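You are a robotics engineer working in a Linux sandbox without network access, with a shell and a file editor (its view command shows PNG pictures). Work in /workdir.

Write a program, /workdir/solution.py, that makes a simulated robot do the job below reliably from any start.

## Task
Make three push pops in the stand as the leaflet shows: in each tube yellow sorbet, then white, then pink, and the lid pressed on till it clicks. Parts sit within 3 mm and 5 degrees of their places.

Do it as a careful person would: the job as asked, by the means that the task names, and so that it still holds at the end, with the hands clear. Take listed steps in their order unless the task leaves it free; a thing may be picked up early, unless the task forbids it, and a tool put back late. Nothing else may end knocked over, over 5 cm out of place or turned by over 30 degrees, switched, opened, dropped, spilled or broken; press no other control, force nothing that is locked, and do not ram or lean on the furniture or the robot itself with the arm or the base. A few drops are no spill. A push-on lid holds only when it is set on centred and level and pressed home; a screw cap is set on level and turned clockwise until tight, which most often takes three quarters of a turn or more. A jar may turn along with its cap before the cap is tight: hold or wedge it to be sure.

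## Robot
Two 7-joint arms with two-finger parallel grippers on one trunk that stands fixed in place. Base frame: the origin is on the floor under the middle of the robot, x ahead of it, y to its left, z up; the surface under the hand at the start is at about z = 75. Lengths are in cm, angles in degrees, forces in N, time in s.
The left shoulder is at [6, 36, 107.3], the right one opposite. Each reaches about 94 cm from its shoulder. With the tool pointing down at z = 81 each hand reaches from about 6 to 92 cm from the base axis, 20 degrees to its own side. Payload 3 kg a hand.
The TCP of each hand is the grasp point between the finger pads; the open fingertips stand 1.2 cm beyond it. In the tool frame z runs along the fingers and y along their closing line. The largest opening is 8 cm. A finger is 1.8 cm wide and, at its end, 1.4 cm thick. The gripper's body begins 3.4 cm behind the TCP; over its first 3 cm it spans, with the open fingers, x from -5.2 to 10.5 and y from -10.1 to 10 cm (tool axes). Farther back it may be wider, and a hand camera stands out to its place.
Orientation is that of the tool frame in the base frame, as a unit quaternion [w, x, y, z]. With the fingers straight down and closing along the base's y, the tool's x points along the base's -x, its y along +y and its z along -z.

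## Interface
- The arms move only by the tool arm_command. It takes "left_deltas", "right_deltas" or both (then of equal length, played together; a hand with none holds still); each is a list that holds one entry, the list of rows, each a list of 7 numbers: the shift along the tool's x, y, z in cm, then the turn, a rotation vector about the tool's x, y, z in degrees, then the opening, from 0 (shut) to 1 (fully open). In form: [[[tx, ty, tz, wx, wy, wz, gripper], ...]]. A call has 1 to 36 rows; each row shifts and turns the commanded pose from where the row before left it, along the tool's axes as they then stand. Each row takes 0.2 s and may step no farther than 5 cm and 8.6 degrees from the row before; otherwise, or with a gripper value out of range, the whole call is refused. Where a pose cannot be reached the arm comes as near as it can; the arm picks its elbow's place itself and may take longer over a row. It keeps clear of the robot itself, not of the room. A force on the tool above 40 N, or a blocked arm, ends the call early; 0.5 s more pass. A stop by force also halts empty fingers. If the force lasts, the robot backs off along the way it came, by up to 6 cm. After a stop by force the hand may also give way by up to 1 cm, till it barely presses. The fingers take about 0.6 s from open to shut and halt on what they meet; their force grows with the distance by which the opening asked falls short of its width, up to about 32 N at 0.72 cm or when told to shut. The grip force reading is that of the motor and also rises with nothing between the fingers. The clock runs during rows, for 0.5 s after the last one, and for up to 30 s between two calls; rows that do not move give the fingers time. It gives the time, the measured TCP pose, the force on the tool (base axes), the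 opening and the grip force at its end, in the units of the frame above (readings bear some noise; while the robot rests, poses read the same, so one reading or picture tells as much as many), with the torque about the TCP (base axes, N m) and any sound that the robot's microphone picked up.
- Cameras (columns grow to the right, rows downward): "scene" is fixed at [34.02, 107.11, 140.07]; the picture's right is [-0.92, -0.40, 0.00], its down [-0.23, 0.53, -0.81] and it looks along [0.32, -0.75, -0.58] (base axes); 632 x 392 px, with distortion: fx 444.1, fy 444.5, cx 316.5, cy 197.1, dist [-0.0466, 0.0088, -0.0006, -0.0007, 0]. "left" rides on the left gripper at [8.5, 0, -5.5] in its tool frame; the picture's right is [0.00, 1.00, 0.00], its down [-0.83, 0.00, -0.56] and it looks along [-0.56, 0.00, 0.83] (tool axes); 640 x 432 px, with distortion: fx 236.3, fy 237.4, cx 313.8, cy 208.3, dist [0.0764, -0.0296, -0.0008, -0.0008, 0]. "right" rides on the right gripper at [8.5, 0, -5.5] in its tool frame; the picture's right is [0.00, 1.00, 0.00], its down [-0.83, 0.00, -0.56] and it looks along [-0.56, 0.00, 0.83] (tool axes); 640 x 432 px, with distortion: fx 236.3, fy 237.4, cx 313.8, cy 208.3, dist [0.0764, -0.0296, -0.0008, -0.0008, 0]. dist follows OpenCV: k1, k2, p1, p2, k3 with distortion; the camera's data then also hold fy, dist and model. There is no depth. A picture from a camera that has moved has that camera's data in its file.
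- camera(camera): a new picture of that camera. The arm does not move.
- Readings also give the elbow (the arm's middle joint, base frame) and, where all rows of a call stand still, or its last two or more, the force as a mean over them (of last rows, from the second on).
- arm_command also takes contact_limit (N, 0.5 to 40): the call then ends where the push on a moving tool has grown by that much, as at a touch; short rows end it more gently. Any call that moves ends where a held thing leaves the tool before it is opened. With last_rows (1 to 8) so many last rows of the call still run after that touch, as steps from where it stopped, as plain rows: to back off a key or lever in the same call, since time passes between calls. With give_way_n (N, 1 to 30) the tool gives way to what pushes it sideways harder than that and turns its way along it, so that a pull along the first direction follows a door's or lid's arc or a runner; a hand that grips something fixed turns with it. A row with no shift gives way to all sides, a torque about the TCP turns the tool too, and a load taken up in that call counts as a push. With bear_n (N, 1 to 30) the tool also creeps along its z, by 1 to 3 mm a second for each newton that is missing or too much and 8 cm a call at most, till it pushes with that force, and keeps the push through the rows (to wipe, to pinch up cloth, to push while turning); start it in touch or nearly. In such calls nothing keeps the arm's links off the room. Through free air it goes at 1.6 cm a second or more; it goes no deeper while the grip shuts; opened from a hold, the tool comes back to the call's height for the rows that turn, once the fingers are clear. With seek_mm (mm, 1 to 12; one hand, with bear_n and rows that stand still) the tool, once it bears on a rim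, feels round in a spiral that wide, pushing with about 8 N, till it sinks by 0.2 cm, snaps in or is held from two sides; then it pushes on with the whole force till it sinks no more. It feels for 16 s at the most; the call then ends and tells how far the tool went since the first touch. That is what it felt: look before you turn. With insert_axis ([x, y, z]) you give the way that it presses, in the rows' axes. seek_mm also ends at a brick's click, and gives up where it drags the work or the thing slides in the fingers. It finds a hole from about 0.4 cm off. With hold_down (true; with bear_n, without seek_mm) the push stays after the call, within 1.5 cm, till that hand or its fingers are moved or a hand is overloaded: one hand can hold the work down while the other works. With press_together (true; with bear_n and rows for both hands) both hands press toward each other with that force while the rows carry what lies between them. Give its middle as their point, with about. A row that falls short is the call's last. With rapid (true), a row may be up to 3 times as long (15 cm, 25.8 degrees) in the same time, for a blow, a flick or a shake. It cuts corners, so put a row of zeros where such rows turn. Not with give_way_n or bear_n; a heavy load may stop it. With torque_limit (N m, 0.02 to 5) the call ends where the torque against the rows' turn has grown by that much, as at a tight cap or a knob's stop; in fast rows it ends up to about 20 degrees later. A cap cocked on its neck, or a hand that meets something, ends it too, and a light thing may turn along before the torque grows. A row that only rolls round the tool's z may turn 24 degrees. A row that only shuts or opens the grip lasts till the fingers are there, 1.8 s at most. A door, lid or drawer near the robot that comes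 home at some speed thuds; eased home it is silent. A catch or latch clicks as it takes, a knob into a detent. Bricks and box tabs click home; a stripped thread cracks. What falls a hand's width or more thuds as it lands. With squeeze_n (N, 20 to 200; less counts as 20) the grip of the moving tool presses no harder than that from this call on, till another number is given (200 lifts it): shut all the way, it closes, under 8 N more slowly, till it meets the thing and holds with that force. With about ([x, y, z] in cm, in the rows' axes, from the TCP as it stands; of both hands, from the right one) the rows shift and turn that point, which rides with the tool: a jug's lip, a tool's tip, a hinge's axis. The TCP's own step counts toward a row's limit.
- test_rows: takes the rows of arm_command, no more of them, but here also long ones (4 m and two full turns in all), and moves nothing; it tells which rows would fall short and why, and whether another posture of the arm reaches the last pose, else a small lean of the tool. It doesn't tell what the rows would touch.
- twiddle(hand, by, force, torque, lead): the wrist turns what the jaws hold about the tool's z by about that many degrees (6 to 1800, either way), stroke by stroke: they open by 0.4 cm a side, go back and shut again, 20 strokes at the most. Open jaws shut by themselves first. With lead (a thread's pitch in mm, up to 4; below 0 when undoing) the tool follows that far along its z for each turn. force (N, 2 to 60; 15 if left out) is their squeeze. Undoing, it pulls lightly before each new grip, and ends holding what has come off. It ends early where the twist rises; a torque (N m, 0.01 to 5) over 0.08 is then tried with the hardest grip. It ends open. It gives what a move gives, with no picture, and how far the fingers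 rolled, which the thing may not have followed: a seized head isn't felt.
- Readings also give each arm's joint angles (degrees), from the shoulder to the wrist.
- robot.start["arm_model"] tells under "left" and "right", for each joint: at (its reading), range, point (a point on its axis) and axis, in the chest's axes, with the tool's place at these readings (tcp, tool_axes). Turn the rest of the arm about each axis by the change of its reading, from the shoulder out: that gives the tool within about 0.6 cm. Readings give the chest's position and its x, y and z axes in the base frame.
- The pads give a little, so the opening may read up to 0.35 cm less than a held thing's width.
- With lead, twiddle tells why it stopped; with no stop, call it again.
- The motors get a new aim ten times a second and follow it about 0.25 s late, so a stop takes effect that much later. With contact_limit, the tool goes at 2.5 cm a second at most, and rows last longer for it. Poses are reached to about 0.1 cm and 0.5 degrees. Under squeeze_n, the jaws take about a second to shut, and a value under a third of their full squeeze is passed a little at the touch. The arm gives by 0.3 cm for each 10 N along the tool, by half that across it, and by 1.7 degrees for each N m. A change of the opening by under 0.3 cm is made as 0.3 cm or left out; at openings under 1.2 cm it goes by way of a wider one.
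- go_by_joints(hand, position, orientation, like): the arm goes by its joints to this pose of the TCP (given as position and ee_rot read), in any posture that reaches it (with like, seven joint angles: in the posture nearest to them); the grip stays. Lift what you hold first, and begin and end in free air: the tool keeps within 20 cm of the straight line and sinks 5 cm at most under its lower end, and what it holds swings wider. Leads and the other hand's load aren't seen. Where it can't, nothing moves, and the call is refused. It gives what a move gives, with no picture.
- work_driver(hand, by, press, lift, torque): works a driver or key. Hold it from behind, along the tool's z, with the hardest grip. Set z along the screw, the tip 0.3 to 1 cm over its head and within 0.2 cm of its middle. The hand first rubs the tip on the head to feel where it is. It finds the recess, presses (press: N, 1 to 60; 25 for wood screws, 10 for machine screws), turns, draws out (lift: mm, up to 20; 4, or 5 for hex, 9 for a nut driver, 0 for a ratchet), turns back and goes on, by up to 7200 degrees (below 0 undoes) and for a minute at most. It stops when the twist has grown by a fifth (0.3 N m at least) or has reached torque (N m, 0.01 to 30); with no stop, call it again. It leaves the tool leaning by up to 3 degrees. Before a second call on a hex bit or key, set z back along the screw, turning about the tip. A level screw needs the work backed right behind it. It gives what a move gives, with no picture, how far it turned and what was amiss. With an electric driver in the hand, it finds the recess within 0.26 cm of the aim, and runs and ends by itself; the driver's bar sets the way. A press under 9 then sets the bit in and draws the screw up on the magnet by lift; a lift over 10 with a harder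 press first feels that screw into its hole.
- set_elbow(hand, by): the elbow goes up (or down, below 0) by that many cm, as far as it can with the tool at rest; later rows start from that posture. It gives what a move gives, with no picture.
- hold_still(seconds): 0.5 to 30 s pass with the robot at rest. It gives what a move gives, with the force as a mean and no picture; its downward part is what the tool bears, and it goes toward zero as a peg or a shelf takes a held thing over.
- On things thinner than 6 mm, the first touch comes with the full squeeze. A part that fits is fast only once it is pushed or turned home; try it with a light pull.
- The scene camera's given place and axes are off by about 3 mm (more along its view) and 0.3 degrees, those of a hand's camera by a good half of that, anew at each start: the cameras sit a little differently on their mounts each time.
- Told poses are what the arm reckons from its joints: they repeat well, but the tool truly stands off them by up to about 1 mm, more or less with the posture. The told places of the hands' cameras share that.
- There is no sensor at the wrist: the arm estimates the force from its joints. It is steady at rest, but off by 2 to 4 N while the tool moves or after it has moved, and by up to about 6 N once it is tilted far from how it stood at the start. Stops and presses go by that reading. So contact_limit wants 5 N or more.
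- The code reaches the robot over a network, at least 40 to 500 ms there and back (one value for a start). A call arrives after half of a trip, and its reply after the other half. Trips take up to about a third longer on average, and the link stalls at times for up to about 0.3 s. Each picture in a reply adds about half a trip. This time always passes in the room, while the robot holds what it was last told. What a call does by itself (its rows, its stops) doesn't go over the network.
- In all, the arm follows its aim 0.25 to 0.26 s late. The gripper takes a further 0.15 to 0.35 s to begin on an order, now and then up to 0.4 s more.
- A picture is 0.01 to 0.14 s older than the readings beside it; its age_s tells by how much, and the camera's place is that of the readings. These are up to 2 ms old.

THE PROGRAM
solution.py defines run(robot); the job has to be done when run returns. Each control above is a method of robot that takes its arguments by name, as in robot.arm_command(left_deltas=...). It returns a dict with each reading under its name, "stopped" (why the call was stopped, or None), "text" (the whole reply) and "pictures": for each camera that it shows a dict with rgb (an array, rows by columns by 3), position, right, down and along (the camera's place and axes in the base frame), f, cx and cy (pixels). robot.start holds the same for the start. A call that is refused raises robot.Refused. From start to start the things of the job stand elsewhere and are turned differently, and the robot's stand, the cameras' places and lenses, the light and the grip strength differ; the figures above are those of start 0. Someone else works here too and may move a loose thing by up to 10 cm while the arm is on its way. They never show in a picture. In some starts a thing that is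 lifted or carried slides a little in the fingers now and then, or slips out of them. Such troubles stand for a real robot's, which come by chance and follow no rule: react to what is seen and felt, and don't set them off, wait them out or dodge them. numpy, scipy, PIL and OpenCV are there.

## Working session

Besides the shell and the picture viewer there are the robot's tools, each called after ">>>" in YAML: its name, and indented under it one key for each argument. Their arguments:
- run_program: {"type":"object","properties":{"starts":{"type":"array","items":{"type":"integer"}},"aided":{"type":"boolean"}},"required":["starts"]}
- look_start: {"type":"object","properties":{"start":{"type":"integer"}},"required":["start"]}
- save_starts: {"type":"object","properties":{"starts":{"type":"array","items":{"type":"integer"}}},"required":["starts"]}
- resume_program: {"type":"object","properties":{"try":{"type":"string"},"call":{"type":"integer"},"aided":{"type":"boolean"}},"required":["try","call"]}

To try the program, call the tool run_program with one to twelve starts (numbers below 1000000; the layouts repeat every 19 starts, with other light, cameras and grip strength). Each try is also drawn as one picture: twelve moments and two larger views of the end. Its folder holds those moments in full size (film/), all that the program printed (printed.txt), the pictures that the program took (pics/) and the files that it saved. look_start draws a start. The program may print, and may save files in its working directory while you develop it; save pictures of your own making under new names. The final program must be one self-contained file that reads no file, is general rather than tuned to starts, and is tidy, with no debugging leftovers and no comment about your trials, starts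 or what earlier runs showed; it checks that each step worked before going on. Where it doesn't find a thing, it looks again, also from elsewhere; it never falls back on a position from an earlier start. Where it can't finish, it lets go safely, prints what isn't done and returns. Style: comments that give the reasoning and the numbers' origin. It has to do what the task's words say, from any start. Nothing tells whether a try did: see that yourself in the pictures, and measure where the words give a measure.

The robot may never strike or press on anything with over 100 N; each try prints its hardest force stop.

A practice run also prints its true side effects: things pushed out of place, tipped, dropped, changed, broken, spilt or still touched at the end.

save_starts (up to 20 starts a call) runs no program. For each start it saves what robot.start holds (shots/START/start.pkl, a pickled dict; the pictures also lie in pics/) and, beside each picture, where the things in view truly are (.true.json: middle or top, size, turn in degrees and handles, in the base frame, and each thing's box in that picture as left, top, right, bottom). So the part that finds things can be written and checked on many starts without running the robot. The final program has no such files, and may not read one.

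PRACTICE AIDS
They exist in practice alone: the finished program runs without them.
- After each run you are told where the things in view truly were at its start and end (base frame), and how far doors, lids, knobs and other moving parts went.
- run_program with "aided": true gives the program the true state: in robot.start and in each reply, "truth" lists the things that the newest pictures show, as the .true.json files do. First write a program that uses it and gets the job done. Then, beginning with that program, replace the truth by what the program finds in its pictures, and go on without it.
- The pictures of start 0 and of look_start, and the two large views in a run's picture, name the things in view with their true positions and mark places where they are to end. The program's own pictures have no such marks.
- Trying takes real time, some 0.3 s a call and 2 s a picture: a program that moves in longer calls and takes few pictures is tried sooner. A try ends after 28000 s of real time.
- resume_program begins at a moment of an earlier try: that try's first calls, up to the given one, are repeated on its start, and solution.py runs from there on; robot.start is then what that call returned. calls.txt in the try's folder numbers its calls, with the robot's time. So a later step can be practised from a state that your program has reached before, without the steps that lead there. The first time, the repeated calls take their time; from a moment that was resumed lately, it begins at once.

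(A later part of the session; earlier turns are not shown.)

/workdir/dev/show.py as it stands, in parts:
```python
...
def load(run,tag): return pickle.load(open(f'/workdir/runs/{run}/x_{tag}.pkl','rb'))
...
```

>>> run_program:
  starts: [13,14]
  aided: true

```text
start 13: the program ran to its end; ended at 476 s after 350 calls; force stops 0; side effects: none; picture: runs/012_start13/film.png
truly, at the start (base frame, cm): push pop stand middle [59.1, 26.0, 78.9], turned -4.0 degrees; push pop tube middle [69.3, 61.3, 78.0], turned -88.0 degrees; passion fruit sorbet round middle [48.9, 9.8, 76.5], turned -89.0 degrees; coconut sorbet round middle [55.9, 9.9, 76.5], turned -89.0 degrees; raspberry sorbet round middle [62.8, 10.0, 76.5], turned -89.0 degrees; push pop tube middle [69.6, 54.1, 78.0], turned -88.0 degrees; passion fruit sorbet round middle [49.0, 2.8, 76.5], turned -89.0 degrees; coconut sorbet round middle [56.0, 2.9, 76.5], turned -89.0 degrees; raspberry sorbet round middle [63.0, 3.0, 76.5], turned -89.0 degrees; push pop tube middle [69.9, 46.9, 78.0], turned -88.0 degrees; passion fruit sorbet round middle [49.1, -4.2, 76.5], turned -89.0 degrees; coconut sorbet round middle [56.1, -4.1, 76.5], turned -89.0 degrees; raspberry sorbet round middle [63.1, -4.0, 76.5], turned -89.0 degrees; push pop lid middle [62.4, 36.6, 75.7], turned 1.0 degrees; push pop lid middle [45.3, 37.9, 75.7], turned 146.0 degrees; push pop lid middle [74.6, 11.2, 75.7], turned -125.0 degrees
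truly, at the end (base frame, cm): push pop stand middle [59.1, 26.0, 78.9], turned -4.0 degrees; push pop tube middle [69.3, 61.3, 78.0], turned -88.0 degrees; passion fruit sorbet round middle [48.9, 9.8, 76.5], turned -89.0 degrees; coconut sorbet round middle [55.9, 9.9, 76.5], turned -89.0 degrees; raspberry sorbet round middle [62.9, 10.0, 76.5], turned -89.0 degrees; push pop tube middle [69.6, 54.1, 78.0], turned -88.0 degrees; passion fruit sorbet round middle [49.0, 2.8, 76.5], turned -89.0 degrees; coconut sorbet round middle [56.0, 2.9, 76.5], turned -89.0 degrees; raspberry sorbet round middle [63.0, 2.9, 76.5], turned -89.0 degrees; push pop tube middle [69.9, 46.9, 78.0], turned -88.0 degrees; passion fruit sorbet round middle [49.1, -4.2, 76.5], turned -89.0 degrees; coconut sorbet round middle [56.1, -4.1, 76.5], turned -89.0 degrees; raspberry sorbet round middle [63.1, -4.0, 76.5], turned -89.0 degrees; push pop lid middle [62.4, 36.6, 75.7], turned 1.0 degrees; push pop lid middle [45.3, 37.9, 75.7], turned 146.0 degrees; chilled steel tray middle [56.0, 2.9, 75.5], turned -89.0 degrees
P 14/1 3/5 5/5 5/4 | 9/2 0/4 0/4 0/4 | 5/5 3/4 3/5 5/4 | 0/4 0/4 0/4 0/4 | 3/4 3/4 3/4 3/5 | 11/1 0/4 0/4 0/4 |
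Q 16/1 16/1 16/1 16/1 | 16/0 14/1 14/1 14/1 | 16/1 16/1 16/0 16/1 | 14/1 14/2 14/1 14/1 | 16/1 16/1 16/1 16/1 | 14/1 14/1 14/1 14/0 |
X 27/0 27/0 27/0 27/0 | 25/0 9/2 9/2 9/2 | 9/2 27/0 27/0 27/0 | 9/1 9/2 9/1 9/2 | 27/0 27/0 27/0 27/0 | 9/2 9/2 9/2 9/2 |
Y 27/0 27/0 27/0 27/0 | 25/0 29/0 29/0 29/0 | 29/0 27/0 27/0 27/0 | 27/0 29/0 29/0 29/0 | 27/0 27/0 27/0 27/0 | 29/0 29/0 29/0 29/0 |
Z 11/2 11/2 11/1 11/2 | 36/0 14/1 14/1 14/1 | 14/1 11/2 11/2 11/2 | 11/2 14/0 14/1 14/2 | 14/1 11/2 11/2 11/2 | 14/2 14/0 14/1 14/1 |

start 14: the program ran to its end; ended at 412 s after 350 calls; force stops 0; side effects: pops berry3 broken; picture: runs/012_start14/film.png
truly, at the start (base frame, cm): push pop stand middle [52.4, 32.3, 78.9], turned 25.0 degrees; push pop tube middle [55.5, 68.5, 78.0], turned -86.0 degrees; passion fruit sorbet round middle [47.6, 4.9, 76.5], turned -82.0 degrees; coconut sorbet round middle [54.6, 5.9, 76.5], turned -82.0 degrees; raspberry sorbet round middle [61.5, 6.9, 76.5], turned -82.0 degrees; push pop tube middle [56.0, 61.3, 78.0], turned -86.0 degrees; passion fruit sorbet round middle [48.6, -2.0, 76.5], turned -82.0 degrees; coconut sorbet round middle [55.5, -1.0, 76.5], turned -82.0 degrees; raspberry sorbet round middle [62.5, 0.0, 76.5], turned -82.0 degrees; push pop tube middle [56.4, 54.1, 78.0], turned -86.0 degrees; passion fruit sorbet round middle [49.6, -8.9, 76.5], turned -82.0 degrees; coconut sorbet round middle [56.5, -8.0, 76.5], turned -82.0 degrees; raspberry sorbet round middle [63.5, -7.0, 76.5], turned -82.0 degrees; push pop lid middle [70.2, 45.6, 75.7], turned -91.0 degrees; push pop lid middle [75.7, 34.9, 75.7], turned -132.0 degrees; push pop lid middle [75.2, 24.3, 75.7], turned 120.0 degrees
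truly, at the end (base frame, cm): push pop stand middle [52.4, 32.3, 78.9], turned 25.0 degrees; push pop tube middle [55.5, 68.5, 78.0], turned -86.0 degrees; passion fruit sorbet round middle [47.6, 4.9, 76.5], turned -82.0 degrees; coconut sorbet round middle [54.6, 5.9, 76.5], turned -82.0 degrees; raspberry sorbet round middle [61.5, 7.0, 76.5], turned -82.0 degrees; push pop tube middle [56.0, 61.3, 78.0], turned -86.0 degrees; passion fruit sorbet round middle [48.6, -2.0, 76.5], turned -82.0 degrees; coconut sorbet round middle [55.5, -1.0, 76.5], turned -82.0 degrees; raspberry sorbet round middle [62.5, 0.0, 76.5], turned -82.0 degrees; push pop tube middle [56.4, 54.1, 78.0], turned -86.0 degrees; passion fruit sorbet round middle [49.6, -8.9, 76.5], turned -82.0 degrees; coconut sorbet round middle [56.5, -8.0, 76.5], turned -82.0 degrees; raspberry sorbet round middle [63.4, -6.9, 76.5], turned -82.0 degrees; push pop lid middle [70.2, 45.6, 75.7], turned -91.0 degrees; push pop lid middle [75.7, 34.9, 75.7], turned -132.0 degrees; push pop lid middle [75.2, 24.3, 75.7], turned 120.0 degrees
P 0/6 0/6 0/6 0/6 | 9/2 6/0 6/0 6/0 | 9/2 0/6 0/5 0/6 | -3/5 -3/4 -3/4 -3/4 | 0/6 0/5 0/6 0/6 | 12/0 12/0 12/0 12/0 |
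Q 15/1 15/1 15/1 15/2 | 15/1 12/1 15/0 15/0 | 12/1 15/2 15/1 15/1 | 0/4 0/4 0/4 0/4 | 15/1 15/1 15/1 15/1 | 12/0 12/0 12/0 12/0 |
X 9/2 9/2 9/2 9/3 | 26/0 6/2 26/0 26/0 | 26/0 9/3 9/3 9/2 | 29/0 29/0 29/0 29/0 | 9/3 9/3 9/3 9/2 | 3/0 3/0 3/0 3/0 |
Y 29/0 29/0 29/0 29/0 | 26/0 26/0 26/0 26/0 | 26/0 29/0 29/0 29/0 | 35/0 29/0 29/0 29/0 | 29/0 29/0 29/0 29/0 | 32/0 32/0 32/0 32/0 |
Z 12/2 12/1 12/2 12/2 | 35/0 12/1 35/0 35/0 | 35/0 12/1 12/2 12/1 | 35/0 12/1 12/1 12/1 | 12/2 12/1 15/2 15/2 | 32/0 32/0 32/0 32/0 |
```

```bash
cd /workdir; ls; ls dev runs view | head -100; cat dev/xlib.py; cat dev/geo.py; cat dev/show.py; cat truth.py
```

```text
dev
pics
runs
shots
solution.py
start0
truth.py
view
dev:
e1.py
e2.py
e3.py
e4.py
e5.py
e6.py
e7.py
e8.py
e9.py
geo.py
show.py
xlib.py

runs:
003_start0
004_start0
005_start0
006_start0
007_start0
008_start1
008_start13
008_start14
009_start1
009_start13
009_start14
010_start13
010_start14
011_start13
011_start14
012_start13
012_start14

view:
a.png
b.png
c.png
s0.png
sc0.png
sc12.png
sc18.png
sc6.png
import numpy as np, cv2, pickle, time
from scipy.spatial.transform import Rotation as Rot
def quat2R(q): return Rot.from_quat([q[1],q[2],q[3],q[0]]).as_matrix()
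def R2quat(R):
    q=Rot.from_matrix(R).as_quat(); return [float(q[3]),float(q[0]),float(q[1]),float(q[2])]
def rz(a): return Rot.from_euler('z',a,degrees=True).as_matrix()
def ry(a): return Rot.from_euler('y',a,degrees=True).as_matrix()
def rx(a): return Rot.from_euler('x',a,degrees=True).as_matrix()
DOWN=np.diag([-1.,1,-1])
def ori(yaw=0,lean=0,roll=0):
    # lean>0: fingers point away from the camera's side
    return rz(yaw)@DOWN@ry(-lean)@rx(roll)
class X:
    verbose=False
    def __init__(s,robot):
        s.r=robot; s.last=robot.start; s.g={'left':1.,'right':1.}; s.n=0; s.log=[]; s.c={h:s.pose(h) for h in s.g}
    def pose(s,h): return np.array(s.last[h+'_position']),quat2R(s.last[h+'_ee_rot'])
    def rows(s,h,p,R,g=None,step=3.,rs=7.,n=None):
        p0,R0=s.c[h]; p=np.array(p,float)
        if g is not None: s.g[h]=g
        w=Rot.from_matrix(R0.T@R).as_rotvec()
        n=n or max(1,int(np.ceil(max(np.linalg.norm(p-p0)/step,np.degrees(np.linalg.norm(w))/rs))))
        out=[]
        for i in range(n):
            Ri=R0@Rot.from_rotvec(w*i/n).as_matrix()
            out.append([*(Ri.T@(p-p0)/n),*np.degrees(w/n),s.g[h]])
        return [[float(v) for v in r] for r in out]
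    def cmd(s,h,rows,**kw):
        s.last=s.r.arm_command(**{h+'_deltas':[rows]},**kw)
        p,R=s.c[h]
        for r in rows: p=p+R@np.array(r[:3]); R=R@Rot.from_rotvec(np.radians(r[3:6])).as_matrix()
        s.c[h]=(p,R)
        if s.last['stopped'] or 'bear_n' in kw: s.c[h]=s.pose(h)
        known=('stops so','time','left_','right_','chest','left joints','right joints')
        ex=[l for l in s.last['text'].split('\n') if not l.startswith(known)]
        if ex and s.verbose: print('   TEXT',[e[:130] for e in ex],[k for k in s.last if not k.startswith(known+('stopped','text','truth','pictures'))])
        return s.last
    def move(s,h,p,R,g=None,step=3.,rs=7.,n=None,**kw):
        rows=s.rows(h,p,R,g,step,rs,n)
        for i in range(0,len(rows),36): s.cmd(h,rows[i:i+36],**kw)
        q,Q=s.pose(h)
        if kw or s.verbose: print('move',h,np.round(p,2),'err',np.round(q-p,2),'ang %.2f'%np.degrees(Rot.from_matrix(Q.T@R).magnitude()),s.brief(h))
    def brief(s,h):
        l=s.last
        return 't %.1f F %s w %s gf %s'%(l['time'],l[h+'_ft_force'],l[h+'_gripper_width'],l[h+'_grip_force'])
    def grip(s,h,g,n=1,**kw):
        s.g[h]=g; s.cmd(h,[[0,0,0,0,0,0,g]]*n,**kw); print('grip',g,s.brief(h))
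    def pic(s,c,tag):
        r=s.r.camera(camera=c); p=r['pictures'][c]
        d=dict(tag=tag,cam=c,pic=p,truth=r.get('truth'),state={k:v for k,v in s.last.items() if k not in('pictures','truth')},reply={k:v for k,v in r.items() if k not in('pictures','truth')})
        pickle.dump(d,open('x_%s.pkl'%tag,'wb')); s.truth=r.get('truth'); return p

    def near(s,name,p):
        T=[t for t in s.truth if name in t['name']]
        t=min(T,key=lambda t:np.linalg.norm(np.array(t['centre'])-p)); print('   TRUTH',t['name'],t['centre'],t['yaw'],t['tilt'],t['foot_top_z']); return t
import numpy as np,cv2
from show import *
np.set_printoptions(precision=3,suppress=True,linewidth=160)
def KR(p): return np.array([[p['f'],0,p['cx']],[0,p['fy'],p['cy']],[0,0,1]]),np.array([p['right'],p['down'],p['along']])
def ray(p,uv):
    K,R=KR(p); n=cv2.undistortPoints(np.array(uv,float).reshape(-1,1,2),K,np.array(p['dist'])).reshape(-1,2)
    return np.c_[n,np.ones(len(n))]@R
def onplane(p,uv,n,d):
    r=ray(p,uv); n=np.array(n,float); c=np.array(p['position'])
    return c+r*((d-c@n)/(r@n))[:,None]
def onz(p,uv,z): return onplane(p,uv,[0,0,1],z)
def proj(p,P):
    K,R=KR(p); Q=(np.array(P,float).reshape(-1,3)-p['position'])@R.T
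    return cv2.projectPoints(Q,np.zeros(3),np.zeros(3),K,np.array(p['dist']))[0].reshape(-1,2)
def zoom(p,x0,y0,x1,y1,k,gain=1.3,grid=10):
    im=p['rgb'][y0:y1,x0:x1,::-1].astype(np.float32)*gain
    im=cv2.resize(np.clip(im,0,255).astype(np.uint8),None,fx=k,fy=k,interpolation=cv2.INTER_CUBIC)
    for x in range(-(-x0//grid)*grid,x1,grid):
        X=int((x-x0+.5)*k); cv2.line(im,(X,0),(X,6),(0,0,255),1); cv2.putText(im,str(x),(X-10,16),0,0.33,(0,0,255),1)
    for y in range(-(-y0//grid)*grid,y1,grid):
        Y=int((y-y0+.5)*k); cv2.line(im,(0,Y),(6,Y),(0,0,255),1); cv2.putText(im,str(y),(8,Y+4),0,0.33,(0,0,255),1)
    return im
import sys,pickle,cv2,numpy as np
def load(run,tag): return pickle.load(open(f'/workdir/runs/{run}/x_{tag}.pkl','rb'))
def sheet(ims,out,cols=2,scale=1):
    h=max(i.shape[0] for i in ims); w=max(i.shape[1] for i in ims)
    ims=[cv2.copyMakeBorder(i,0,h-i.shape[0],0,w-i.shape[1],0) for i in ims]
    while len(ims)%cols: ims.append(ims[0]*0)
    S=np.vstack([np.hstack(ims[i:i+cols]) for i in range(0,len(ims),cols)])
    if scale!=1: S=cv2.resize(S,None,fx=scale,fy=scale,interpolation=cv2.INTER_CUBIC)
    cv2.imwrite('/workdir/view/'+out+'.png',S)
if __name__=='__main__':
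    ims=[]
    for t in sys.argv[3:]:
        im=load(sys.argv[1],t)['pic']['rgb'][:,:,::-1].copy(); cv2.putText(im,t,(5,20),0,0.6,(0,0,255),2); ims.append(im)
    sheet(ims,sys.argv[2])
import json,numpy as np
def truth(s):
    T=[]
    for c in ('scene','left','right'):
        for t in json.load(open(f'/workdir/shots/{s}/pics/000_{c}.true.json'))['things']:
            if not any(t['name']==u['name'] and t['centre']==u['centre'] for u in T): T.append(t)
    return T
if __name__=='__main__':
  for s in range(19):
    T=truth(s)
    g=lambda n:[t for t in T if n in t['name']]
    st=g('stand')[0]
    R=np.array([t['centre'] for t in g('sorbet')])
    print(s,'stand',st['centre'],st['yaw'],st['size'],'| tubes',[(t['centre'][:2]) for t in g('tube')],g('tube')[0]['yaw'],'| lids',[t['centre'][:2] for t in g('lid')],'| tray',R.mean(0).round(1),R.min(0)[:2],R.max(0)[:2],g('sorbet')[0]['yaw'],len(R), set(t['name'] for t in T if not any(k in t['name'] for k in('stand','tube','lid','sorbet'))) or '')
  print(set((t['name'],tuple(t['size']),tuple(t['foot_top_z'])) for s in range(19) for t in truth(s)))
```

View /workdir/start0/pics/000_scene.png

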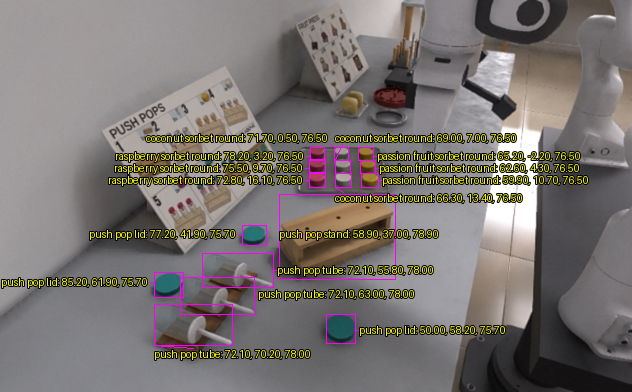

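```bash
cd /workdir; python3 truth.py; cat dev/e2.py | head -80; python3 - <<'E'
import pickle
d=pickle.load(open('shots/0/start.pkl','rb'))
print(d.keys()); import pprint; pprint.pprint(d['arm_model'],width=200,compact=True)
E
```

```text
0 stand [58.9, 37.0, 78.9] 53.0 [23.0, 11.0, 7.8] | tubes [[72.1, 70.2], [72.1, 63.0], [72.1, 55.8]] -90.0 | lids [[85.2, 61.9], [50.0, 58.2], [77.2, 41.9]] | tray [69.   7.  76.5] [59.9 -2.2] [78.2 16.1] -67.0 9 
1 stand [55.5, 27.2, 78.9] -107.0 [23.0, 11.0, 7.8] | tubes [[60.6, 61.6], [61.5, 54.4], [62.5, 47.3]] -83.0 | lids [[76.4, 38.8], [69.8, 26.6], [73.8, 16.1]] | tray [55.9 -6.1 76.5] [ 46.3 -15.7] [65.5  3.5] -120.0 9 
2 stand [55.5, 35.7, 78.9] 0.0 [23.0, 11.0, 7.8] | tubes [[67.7, 63.2], [65.4, 56.3], [63.2, 49.5]] -108.0 | lids [[72.6, 32.3], [80.4, 45.9], [79.4, 21.5]] | tray [62.7  0.1 76.5] [53.5 -9.1] [72.   9.4] -66.0 9 
3 stand [50.0, 28.5, 78.9] -93.0 [23.0, 11.0, 7.8] | tubes [[59.7, 60.9], [62.1, 54.1], [64.5, 47.3]] -71.0 | lids [[66.0, 20.6], [71.3, 34.7], [75.5, 22.5]] | tray [61.5 -6.3 76.5] [ 51.8 -15.9] [71.2  3.4] -122.0 9 
4 stand [64.5, 33.1, 78.9] -175.0 [23.0, 11.0, 7.8] | tubes [[81.9, 63.2], [81.4, 56.0], [80.9, 48.8]] -94.0 | lids [[62.6, 46.5], [84.7, 36.1], [83.6, 25.5]] | tray [68.3  8.2 76.5] [61.2  1.1] [75.4 15.4] -91.0 9 
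5 stand [59.0, 29.9, 78.9] 29.0 [23.0, 11.0, 7.8] | tubes [[72.1, 65.2], [72.1, 58.0], [72.1, 50.8]] -90.0 | lids [[55.7, 51.6], [87.0, 60.1], [77.8, 35.2]] | tray [69.1  1.5 76.5] [59.9 -7.7] [78.2 10.7] -113.0 9 
6 stand [63.9, 24.9, 78.9] 103.0 [23.0, 11.0, 7.8] | tubes [[75.9, 63.3], [75.2, 56.2], [74.4, 49.0]] -96.0 | lids [[83.3, 38.8], [77.4, 18.8], [80.5, 28.8]] | tray [73.  -6.9 76.5] [ 63.6 -16.4] [82.4  2.5] -117.0 9 
7 stand [57.9, 26.7, 78.9] -88.0 [23.0, 11.0, 7.8] | tubes [[67.9, 62.9], [68.8, 55.8], [69.7, 48.7]] -83.0 | lids [[76.6, 27.5], [43.7, 34.1], [71.7, 14.4]] | tray [69.3 -2.4 76.5] [62.3 -9.4] [76.3  4.7] -90.0 9 
8 stand [55.4, 26.0, 78.9] -87.0 [23.0, 11.0, 7.8] | tubes [[61.5, 63.4], [62.4, 56.2], [63.4, 49.1]] -82.0 | lids [[68.7, 28.1], [73.0, 37.1], [87.2, -4.4]] | tray [58.4 -3.7 76.5] [ 49.1 -13. ] [67.7  5.6] -115.0 9 
9 stand [51.9, 30.8, 78.9] 60.0 [23.0, 11.0, 7.8] | tubes [[72.5, 68.3], [69.4, 61.7], [66.4, 55.2]] -115.0 | lids [[68.1, 42.6], [72.5, 34.0], [73.2, 23.1]] | tray [65.   1.8 76.5] [57.6 -5.5] [72.3  9.2] -87.0 9 
10 stand [60.1, 35.0, 78.9] 100.0 [23.0, 11.0, 7.8] | tubes [[69.4, 73.8], [69.0, 66.6], [68.7, 59.4]] -93.0 | lids [[72.9, 50.0], [73.2, 35.5], [77.5, 25.7]] | tray [70.9  4.7 76.5] [61.6 -4.6] [80.1 14. ] -115.0 9 
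11 stand [56.2, 36.3, 78.9] 77.0 [23.0, 11.0, 7.8] | tubes [[65.7, 74.5], [63.8, 67.5], [61.9, 60.6]] -105.0 | lids [[80.5, 63.1], [72.0, 44.9], [75.8, 33.2]] | tray [69.6  8.  76.5] [61.7  0.1] [77.5 15.9] -82.0 9 
12 stand [47.9, 31.5, 78.9] -75.0 [23.0, 11.0, 7.8] | tubes [[68.6, 61.6], [67.8, 54.4], [67.0, 47.3]] -97.0 | lids [[63.1, 35.5], [75.5, 29.2], [70.3, 13.2]] | tray [60.4 -4.2 76.5] [ 52.7 -12. ] [68.2  3.5] -84.0 9 
13 stand [59.1, 26.0, 78.9] -4.0 [23.0, 11.0, 7.8] | tubes [[69.3, 61.3], [69.6, 54.1], [69.9, 46.9]] -88.0 | lids [[62.4, 36.6], [45.3, 37.9], [74.6, 11.2]] | tray [56.   2.9 76.5] [48.9 -4.2] [63.1 10. ] -89.0 9 
14 stand [52.4, 32.3, 78.9] 25.0 [23.0, 11.0, 7.8] | tubes [[55.5, 68.5], [56.0, 61.3], [56.4, 54.1]] -86.0 | lids [[70.2, 45.6], [75.7, 34.9], [75.2, 24.3]] | tray [55.5 -1.  76.5] [47.6 -8.9] [63.5  6.9] -82.0 9 
15 stand [55.3, 25.6, 78.9] -84.0 [23.0, 11.0, 7.8] | tubes [[61.0, 59.4], [62.9, 52.5], [64.8, 45.6]] -74.0 | lids [[78.4, 42.8], [67.5, 32.2], [73.0, 16.7]] | tray [58.5 -4.1 76.5] [ 50.  -12.6] [67.   4.4] -76.0 9 
16 stand [64.1, 25.7, 78.9] -97.0 [23.0, 11.0, 7.8] | tubes [[74.5, 60.9], [76.0, 53.8], [77.6, 46.8]] -78.0 | lids [[78.0, 37.3], [81.1, 26.7], [76.8, 15.5]] | tray [67.1 -3.2 76.5] [ 59.8 -10.4] [74.3  4. ] -88.0 9 
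17 stand [57.8, 33.7, 78.9] -29.0 [23.0, 11.0, 7.8] | tubes [[59.6, 67.0], [56.6, 60.4], [53.6, 53.9]] -114.0 | lids [[78.1, 44.1], [77.7, 33.9], [77.5, 24.4]] | tray [56.   5.8 76.5] [46.5 -3.8] [65.6 15.4] -60.0 9 
18 stand [48.8, 38.9, 78.9] 174.0 [23.0, 11.0, 7.8] | tubes [[64.2, 68.0], [59.9, 62.2], [55.7, 56.4]] -126.0 | lids [[73.5, 39.9], [56.5, 20.1], [68.4, 23.8]] | tray [60.5 -2.1 76.5] [ 51.6 -11.1] [69.5  6.8] -71.0 9 
{('push pop stand', (23.0, 11.0, 7.8), (75.0, 82.8)), ('push pop tube', (4.8, 4.8, 14.2), (75.1, 80.8)), ('raspberry sorbet round', (4.2, 4.2, 2.2), (75.4, 77.5)), ('passion fruit sorbet round', (4.2, 4.2, 2.2), (75.4, 77.5)), ('coconut sorbet round', (4.2, 4.2, 2.2), (75.4, 77.5)), ('push pop lid', (5.4, 5.4, 1.4), (75.0, 76.3))}
def run(robot):
    x=X(robot); L='left'
    x.move('right',[45,-25,105],ori(0))
    A=48
    x.move(L,[75.5,55.8,86],ori(0),g=6.0/8); x.pic(L,'t0')
    x.move(L,[75.5,55.8,78.0],ori(0),step=1.5,contact_limit=12)
    x.grip(L,0.); x.pic(L,'t1'); x.near('tube',[72,55.8,78])
    x.move(L,[75.5,55.8,88],ori(0)); x.pic(L,'t2'); x.near('tube',[72,55.8,88])
    x.move(L,[50,70,88],ori(0))
    x.move(L,[50,70,77.45],ori(0),step=1.5,contact_limit=8)
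    x.grip(L,5.6/8); x.pic(L,'t3'); x.near('tube',[47,70,78])
    x.move(L,[51.9,70,77.4],ori(0,-A)); x.pic(L,'t4'); x.near('tube',[47,70,78])
    x.grip(L,0.); x.pic(L,'t5'); x.near('tube',[47,70,78])
    x.move(L,[51.9,70,100],ori(0,-A)); x.pic(L,'t6')
    u=np.array([np.cos(np.radians(53)),np.sin(np.radians(53)),0]); c=np.array([58.9,37.0,82.8])
    h=c-7.4*u; Z=np.array([0,0,1.])
    x.move(L,[55,55,102],ori(-45,0))
    R=ori(-90,90-A)
    x.move(L,h+Z*(12.4+4),R); x.pic(L,'t7'); x.pic('scene','t7s'); x.near('tube',h+Z*10)
    x.move(L,h+Z*(12.4+0.7),R); x.pic(L,'t8'); x.near('tube',h+Z*10)
    x.move(L,h+Z*(12.4-2),R,step=0.5,contact_limit=8); x.pic(L,'t9')
    x.move(L,h+Z*(12.4-7.0),R,step=0.5,contact_limit=8); x.pic(L,'t10'); x.near('tube',h)
    x.grip(L,6./8); x.pic(L,'t11'); x.near('tube',h)
    x.move(L,h+Z*14,R); x.pic(L,'t12'); x.near('tube',h)
    x.move(L,h+Z*16,ori(-23)); x.pic(L,'t13')
    P=[[59.9,10.7],[66.3,13.4],[72.8,16.1]]
    for i,p in enumerate(P):
        Rr=ori(-23+45)
        x.move(L,[*p,98],Rr,g=5.8/8)
        x.move(L,[*p,82],Rr); x.pic(L,'r%d_0'%i)
        x.move(L,[*p,77.55],Rr,step=1,contact_limit=10)
        x.grip(L,[0,3.9/8,4.1/8][i]); x.pic(L,'r%d_1'%i)
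        x.move(L,[*p,98],Rr); x.pic(L,'r%d_2'%i); x.near('sorbet',[*p,98])
        x.move(L,h+Z*14,Rr); x.pic(L,'r%d_3'%i); x.near('sorbet',h+Z*13)
        x.move(L,h+Z*(7.2+2.7),Rr); x.pic(L,'r%d_4'%i)
        x.move(L,h+Z*(7.2+1.35),Rr,step=.3,contact_limit=6); x.pic(L,'r%d_5'%i)
        x.grip(L,5.4/8); x.pic(L,'r%d_6'%i)
        x.move(L,h+Z*15,Rr); x.pic(L,'r%d_7'%i); x.near('sorbet',h+Z*(1.5+2.2*i))
    p=[50,58.2]; Rr=ori(0)
    x.move(L,[*p,98],Rr,g=7.2/8)
    x.move(L,[*p,82],Rr)
    x.move(L,[*p,76.4],Rr,step=1,contact_limit=10)
    x.grip(L,0); x.pic(L,'l1')
    x.move(L,[*p,98],Rr); x.pic(L,'l2'); x.near('lid',[*p,98])
    x.move(L,h+Z*(7.2+3),Rr); x.pic(L,'l3')
    x.move(L,h+Z*(7.2-0.5),Rr,step=.2,contact_limit=6); x.pic(L,'l4'); x.near('lid',h+Z*7)
    for k in range(3):
        x.cmd(L,[[0,0,0,0,0,0,0]]*8,bear_n=10*(k+1)); print(x.brief(L),x.last['left_position']); x.pic(L,'l5_%d'%k); x.near('lid',h+Z*7)
    x.grip(L,7/8); x.move(L,h+Z*16,Rr); x.pic(L,'l6'); x.near('lid',h+Z*7); x.near('tube',h)
    x.move(L,h+Z*20+[-5,10,0],Rr); x.pic('scene','end')
    print('done')
dict_keys(['stopped', 'text', 'time', 'left_position', 'left_ee_rot', 'left_ft_force', 'left_moment', 'left_gripper_width', 'left_grip_force', 'left_joint angles', 'left_elbow', 'right_position', 'right_ee_rot', 'right_ft_force', 'right_moment', 'right_gripper_width', 'right_grip_force', 'right_joint angles', 'right_elbow', 'chest position', 'chest axes', 'pictures', 'arm_model'])
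{'left': {'at': [-8.01, -34.17, 0.81, 151.02, 0.52, 63.12, -7.61],
          'axis': [[0.0, 0.0, -1.0], [-0.1393, 0.9903, 0.0], [0.5561, 0.0782, -0.8274], [-0.1277, 0.9918, 0.0079], [-0.8844, -0.1175, 0.4517], [-0.1318, 0.9913, -0.0001], [-0.0004, 0.0001, 1.0]],
          'point': [[6.0, 36.0, 0.0], [6.0, 36.0, 0.0], [-11.57, 33.53, 26.15], [-4.8, 34.36, 30.78], [32.87, 39.29, 20.79], [32.87, 39.29, 20.79], [41.59, 40.45, 10.1]],
          'range': [[-164.0, 164.0], [-99.0, 99.0], [-164.0, 164.0], [6.0, 174.0], [-164.0, 164.0], [-33.0, 179.0], [-209.0, 119.0]],
          'slides': [False, False, False, False, False, False, False],
          'tcp': [41.6, 40.45, 0.1],
          'tool_axes': [[-1.0, 0.0006, -0.0004], [0.0006, 1.0, -0.0001], [0.0004, -0.0001, -1.0]]},
 'right': {'at': [34.76, 3.6, 5.14, 120.87, -0.39, 55.54, 40.11],
           'axis': [[0.0, 0.0, 1.0], [-0.5701, 0.8216, 0.0], [0.0516, 0.0358, 0.998], [-0.6413, 0.7673, 0.0056], [0.6307, 0.5312, -0.5658], [-0.6442, 0.7648, 0.0], [0.0001, 0.0, -1.0]],
           'point': [[6.0, -36.0, 0.0], [6.0, -36.0, 0.0], [7.63, -34.87, 31.54], [13.95, -29.59, 31.02], [41.77, -6.22, 16.1], [41.77, -6.22, 16.1], [48.5, -0.55, 5.4]],
           'range': [[-164.0, 164.0], [-99.0, 99.0], [-164.0, 164.0], [6.0, 174.0], [-164.0, 164.0], [-33.0, 179.0], [-209.0, 119.0]],
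           'slides': [False, False, False, False, False, False, False],
           'tcp': [48.5, -0.55, -4.6],
           'tool_axes': [[-1.0, 0.0001, -0.0001], [0.0001, 1.0, 0.0], [0.0001, 0.0, -1.0]]}}
```

```bash
cd /workdir; ls runs/003_start0 runs/004_start0 | tr '\n' ' '; cd dev; python3 show.py 003_start0 a tubesA tubesC standA standC trayA leaflet
```

```text
runs/003_start0: calls.txt film film.png pics printed.txt solution.py x_handA.pkl x_handB.pkl x_handC.pkl x_leaflet.pkl x_lidA.pkl x_s1.pkl x_shut.pkl x_standA.pkl x_standB.pkl x_standC.pkl x_trayA.pkl x_trayB.pkl x_tubesA.pkl x_tubesB.pkl x_tubesC.pkl x_tubesD.pkl  runs/004_start0: calls.txt film film.png pics printed.txt solution.py x_end.pkl x_l1.pkl x_l2.pkl x_l3.pkl x_l4.pkl x_l5_0.pkl x_l5_1.pkl x_l5_2.pkl x_l6.pkl x_r0_0.pkl x_r0_1.pkl x_r0_2.pkl x_r0_3.pkl x_r0_4.pkl x_r0_5.pkl x_r0_6.pkl x_r0_7.pkl x_r1_0.pkl x_r1_1.pkl x_r1_2.pkl x_r1_3.pkl x_r1_4.pkl x_r1_5.pkl x_r1_6.pkl x_r1_7.pkl x_r2_0.pkl x_r2_1.pkl x_r2_2.pkl x_r2_3.pkl x_r2_4.pkl x_r2_5.pkl x_r2_6.pkl x_r2_7.pkl x_t0.pkl x_t1.pkl x_t10.pkl x_t11.pkl x_t12.pkl x_t13.pkl x_t2.pkl x_t3.pkl x_t4.pkl x_t5.pkl x_t6.pkl x_t7.pkl x_t7s.pkl x_t8.pkl x_t9.pkl 
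```

View /workdir/view/a.png

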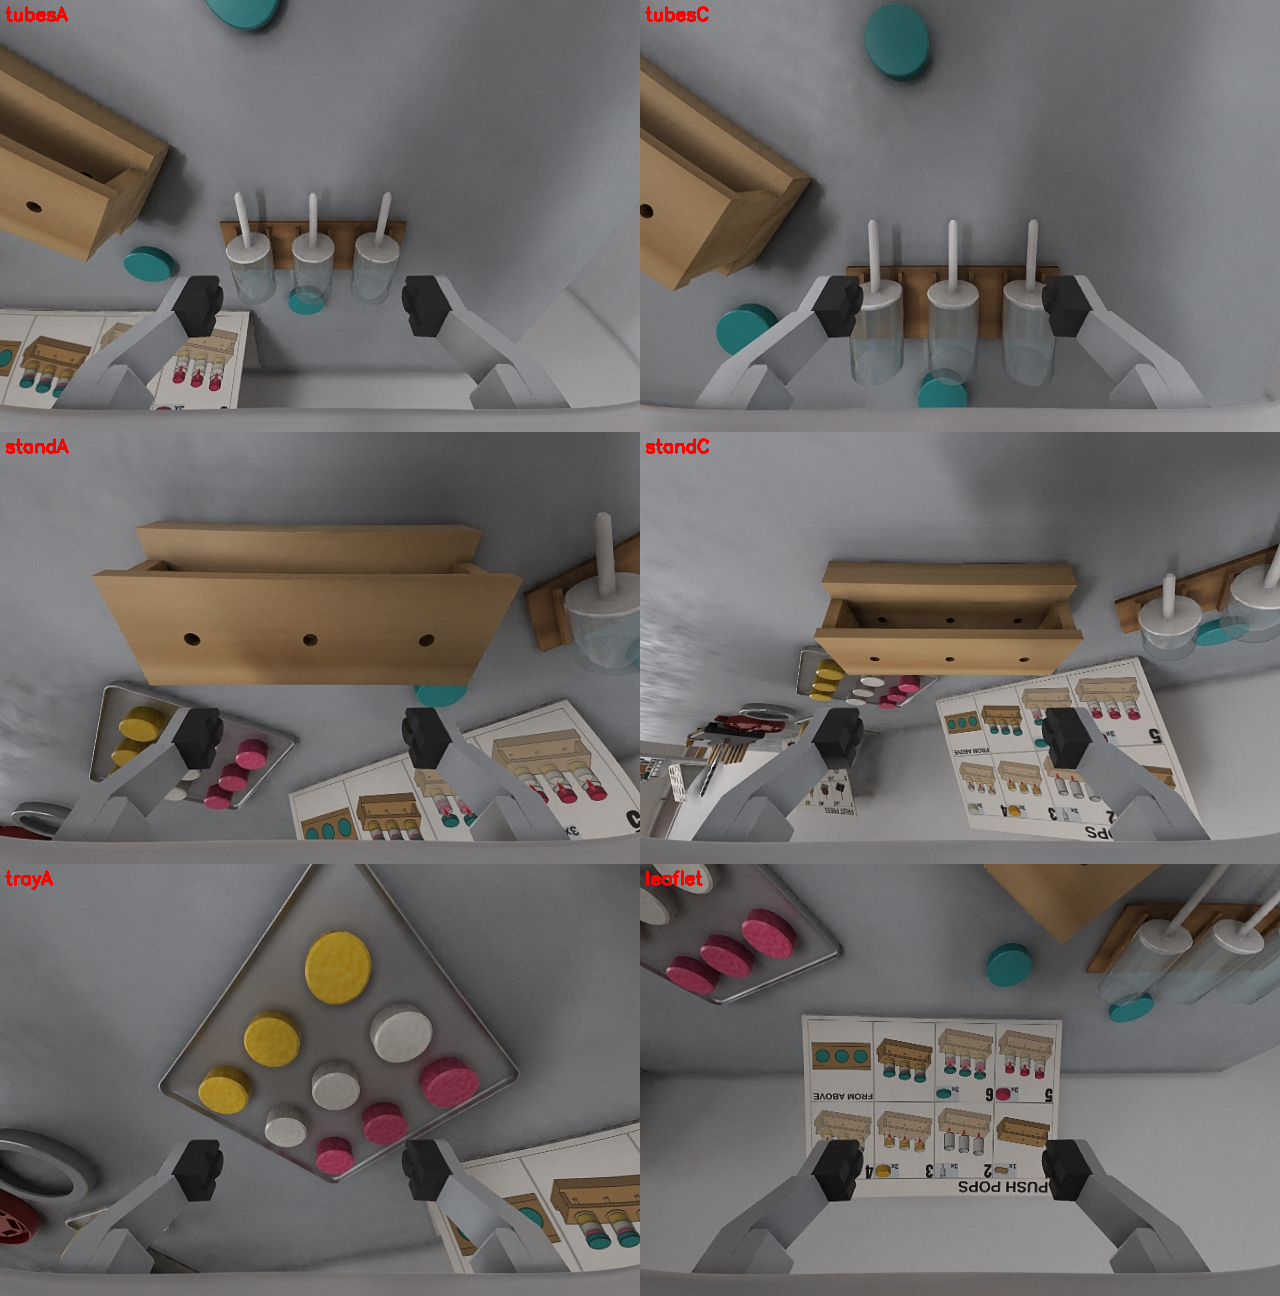

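```bash
cd /workdir/dev; python3 show.py 004_start0 b t0 t1 t2 t4 t5 t6 t7 t8; python3 - <<'E'
import pickle,pprint
d=pickle.load(open('/workdir/runs/004_start0/x_t7.pkl','rb'))
pprint.pprint(d['truth'][:3],width=200,compact=True)
E
```

```text
[{'centre': [58.9, 37.0, 78.9], 'foot_top_z': [75.0, 82.8], 'name': 'push pop stand', 'size': [23.0, 11.0, 7.8], 'tilt': 0, 'yaw': 53.0},
 {'centre': [72.1, 70.2, 78.0], 'foot_top_z': [75.1, 80.8], 'name': 'push pop tube', 'size': [4.8, 4.8, 14.2], 'tilt': 90, 'yaw': -90.0},
 {'centre': [59.9, 10.7, 76.5], 'foot_top_z': [75.4, 77.5], 'name': 'passion fruit sorbet round', 'size': [4.2, 4.2, 2.2], 'tilt': 0, 'yaw': -67.0}]
```

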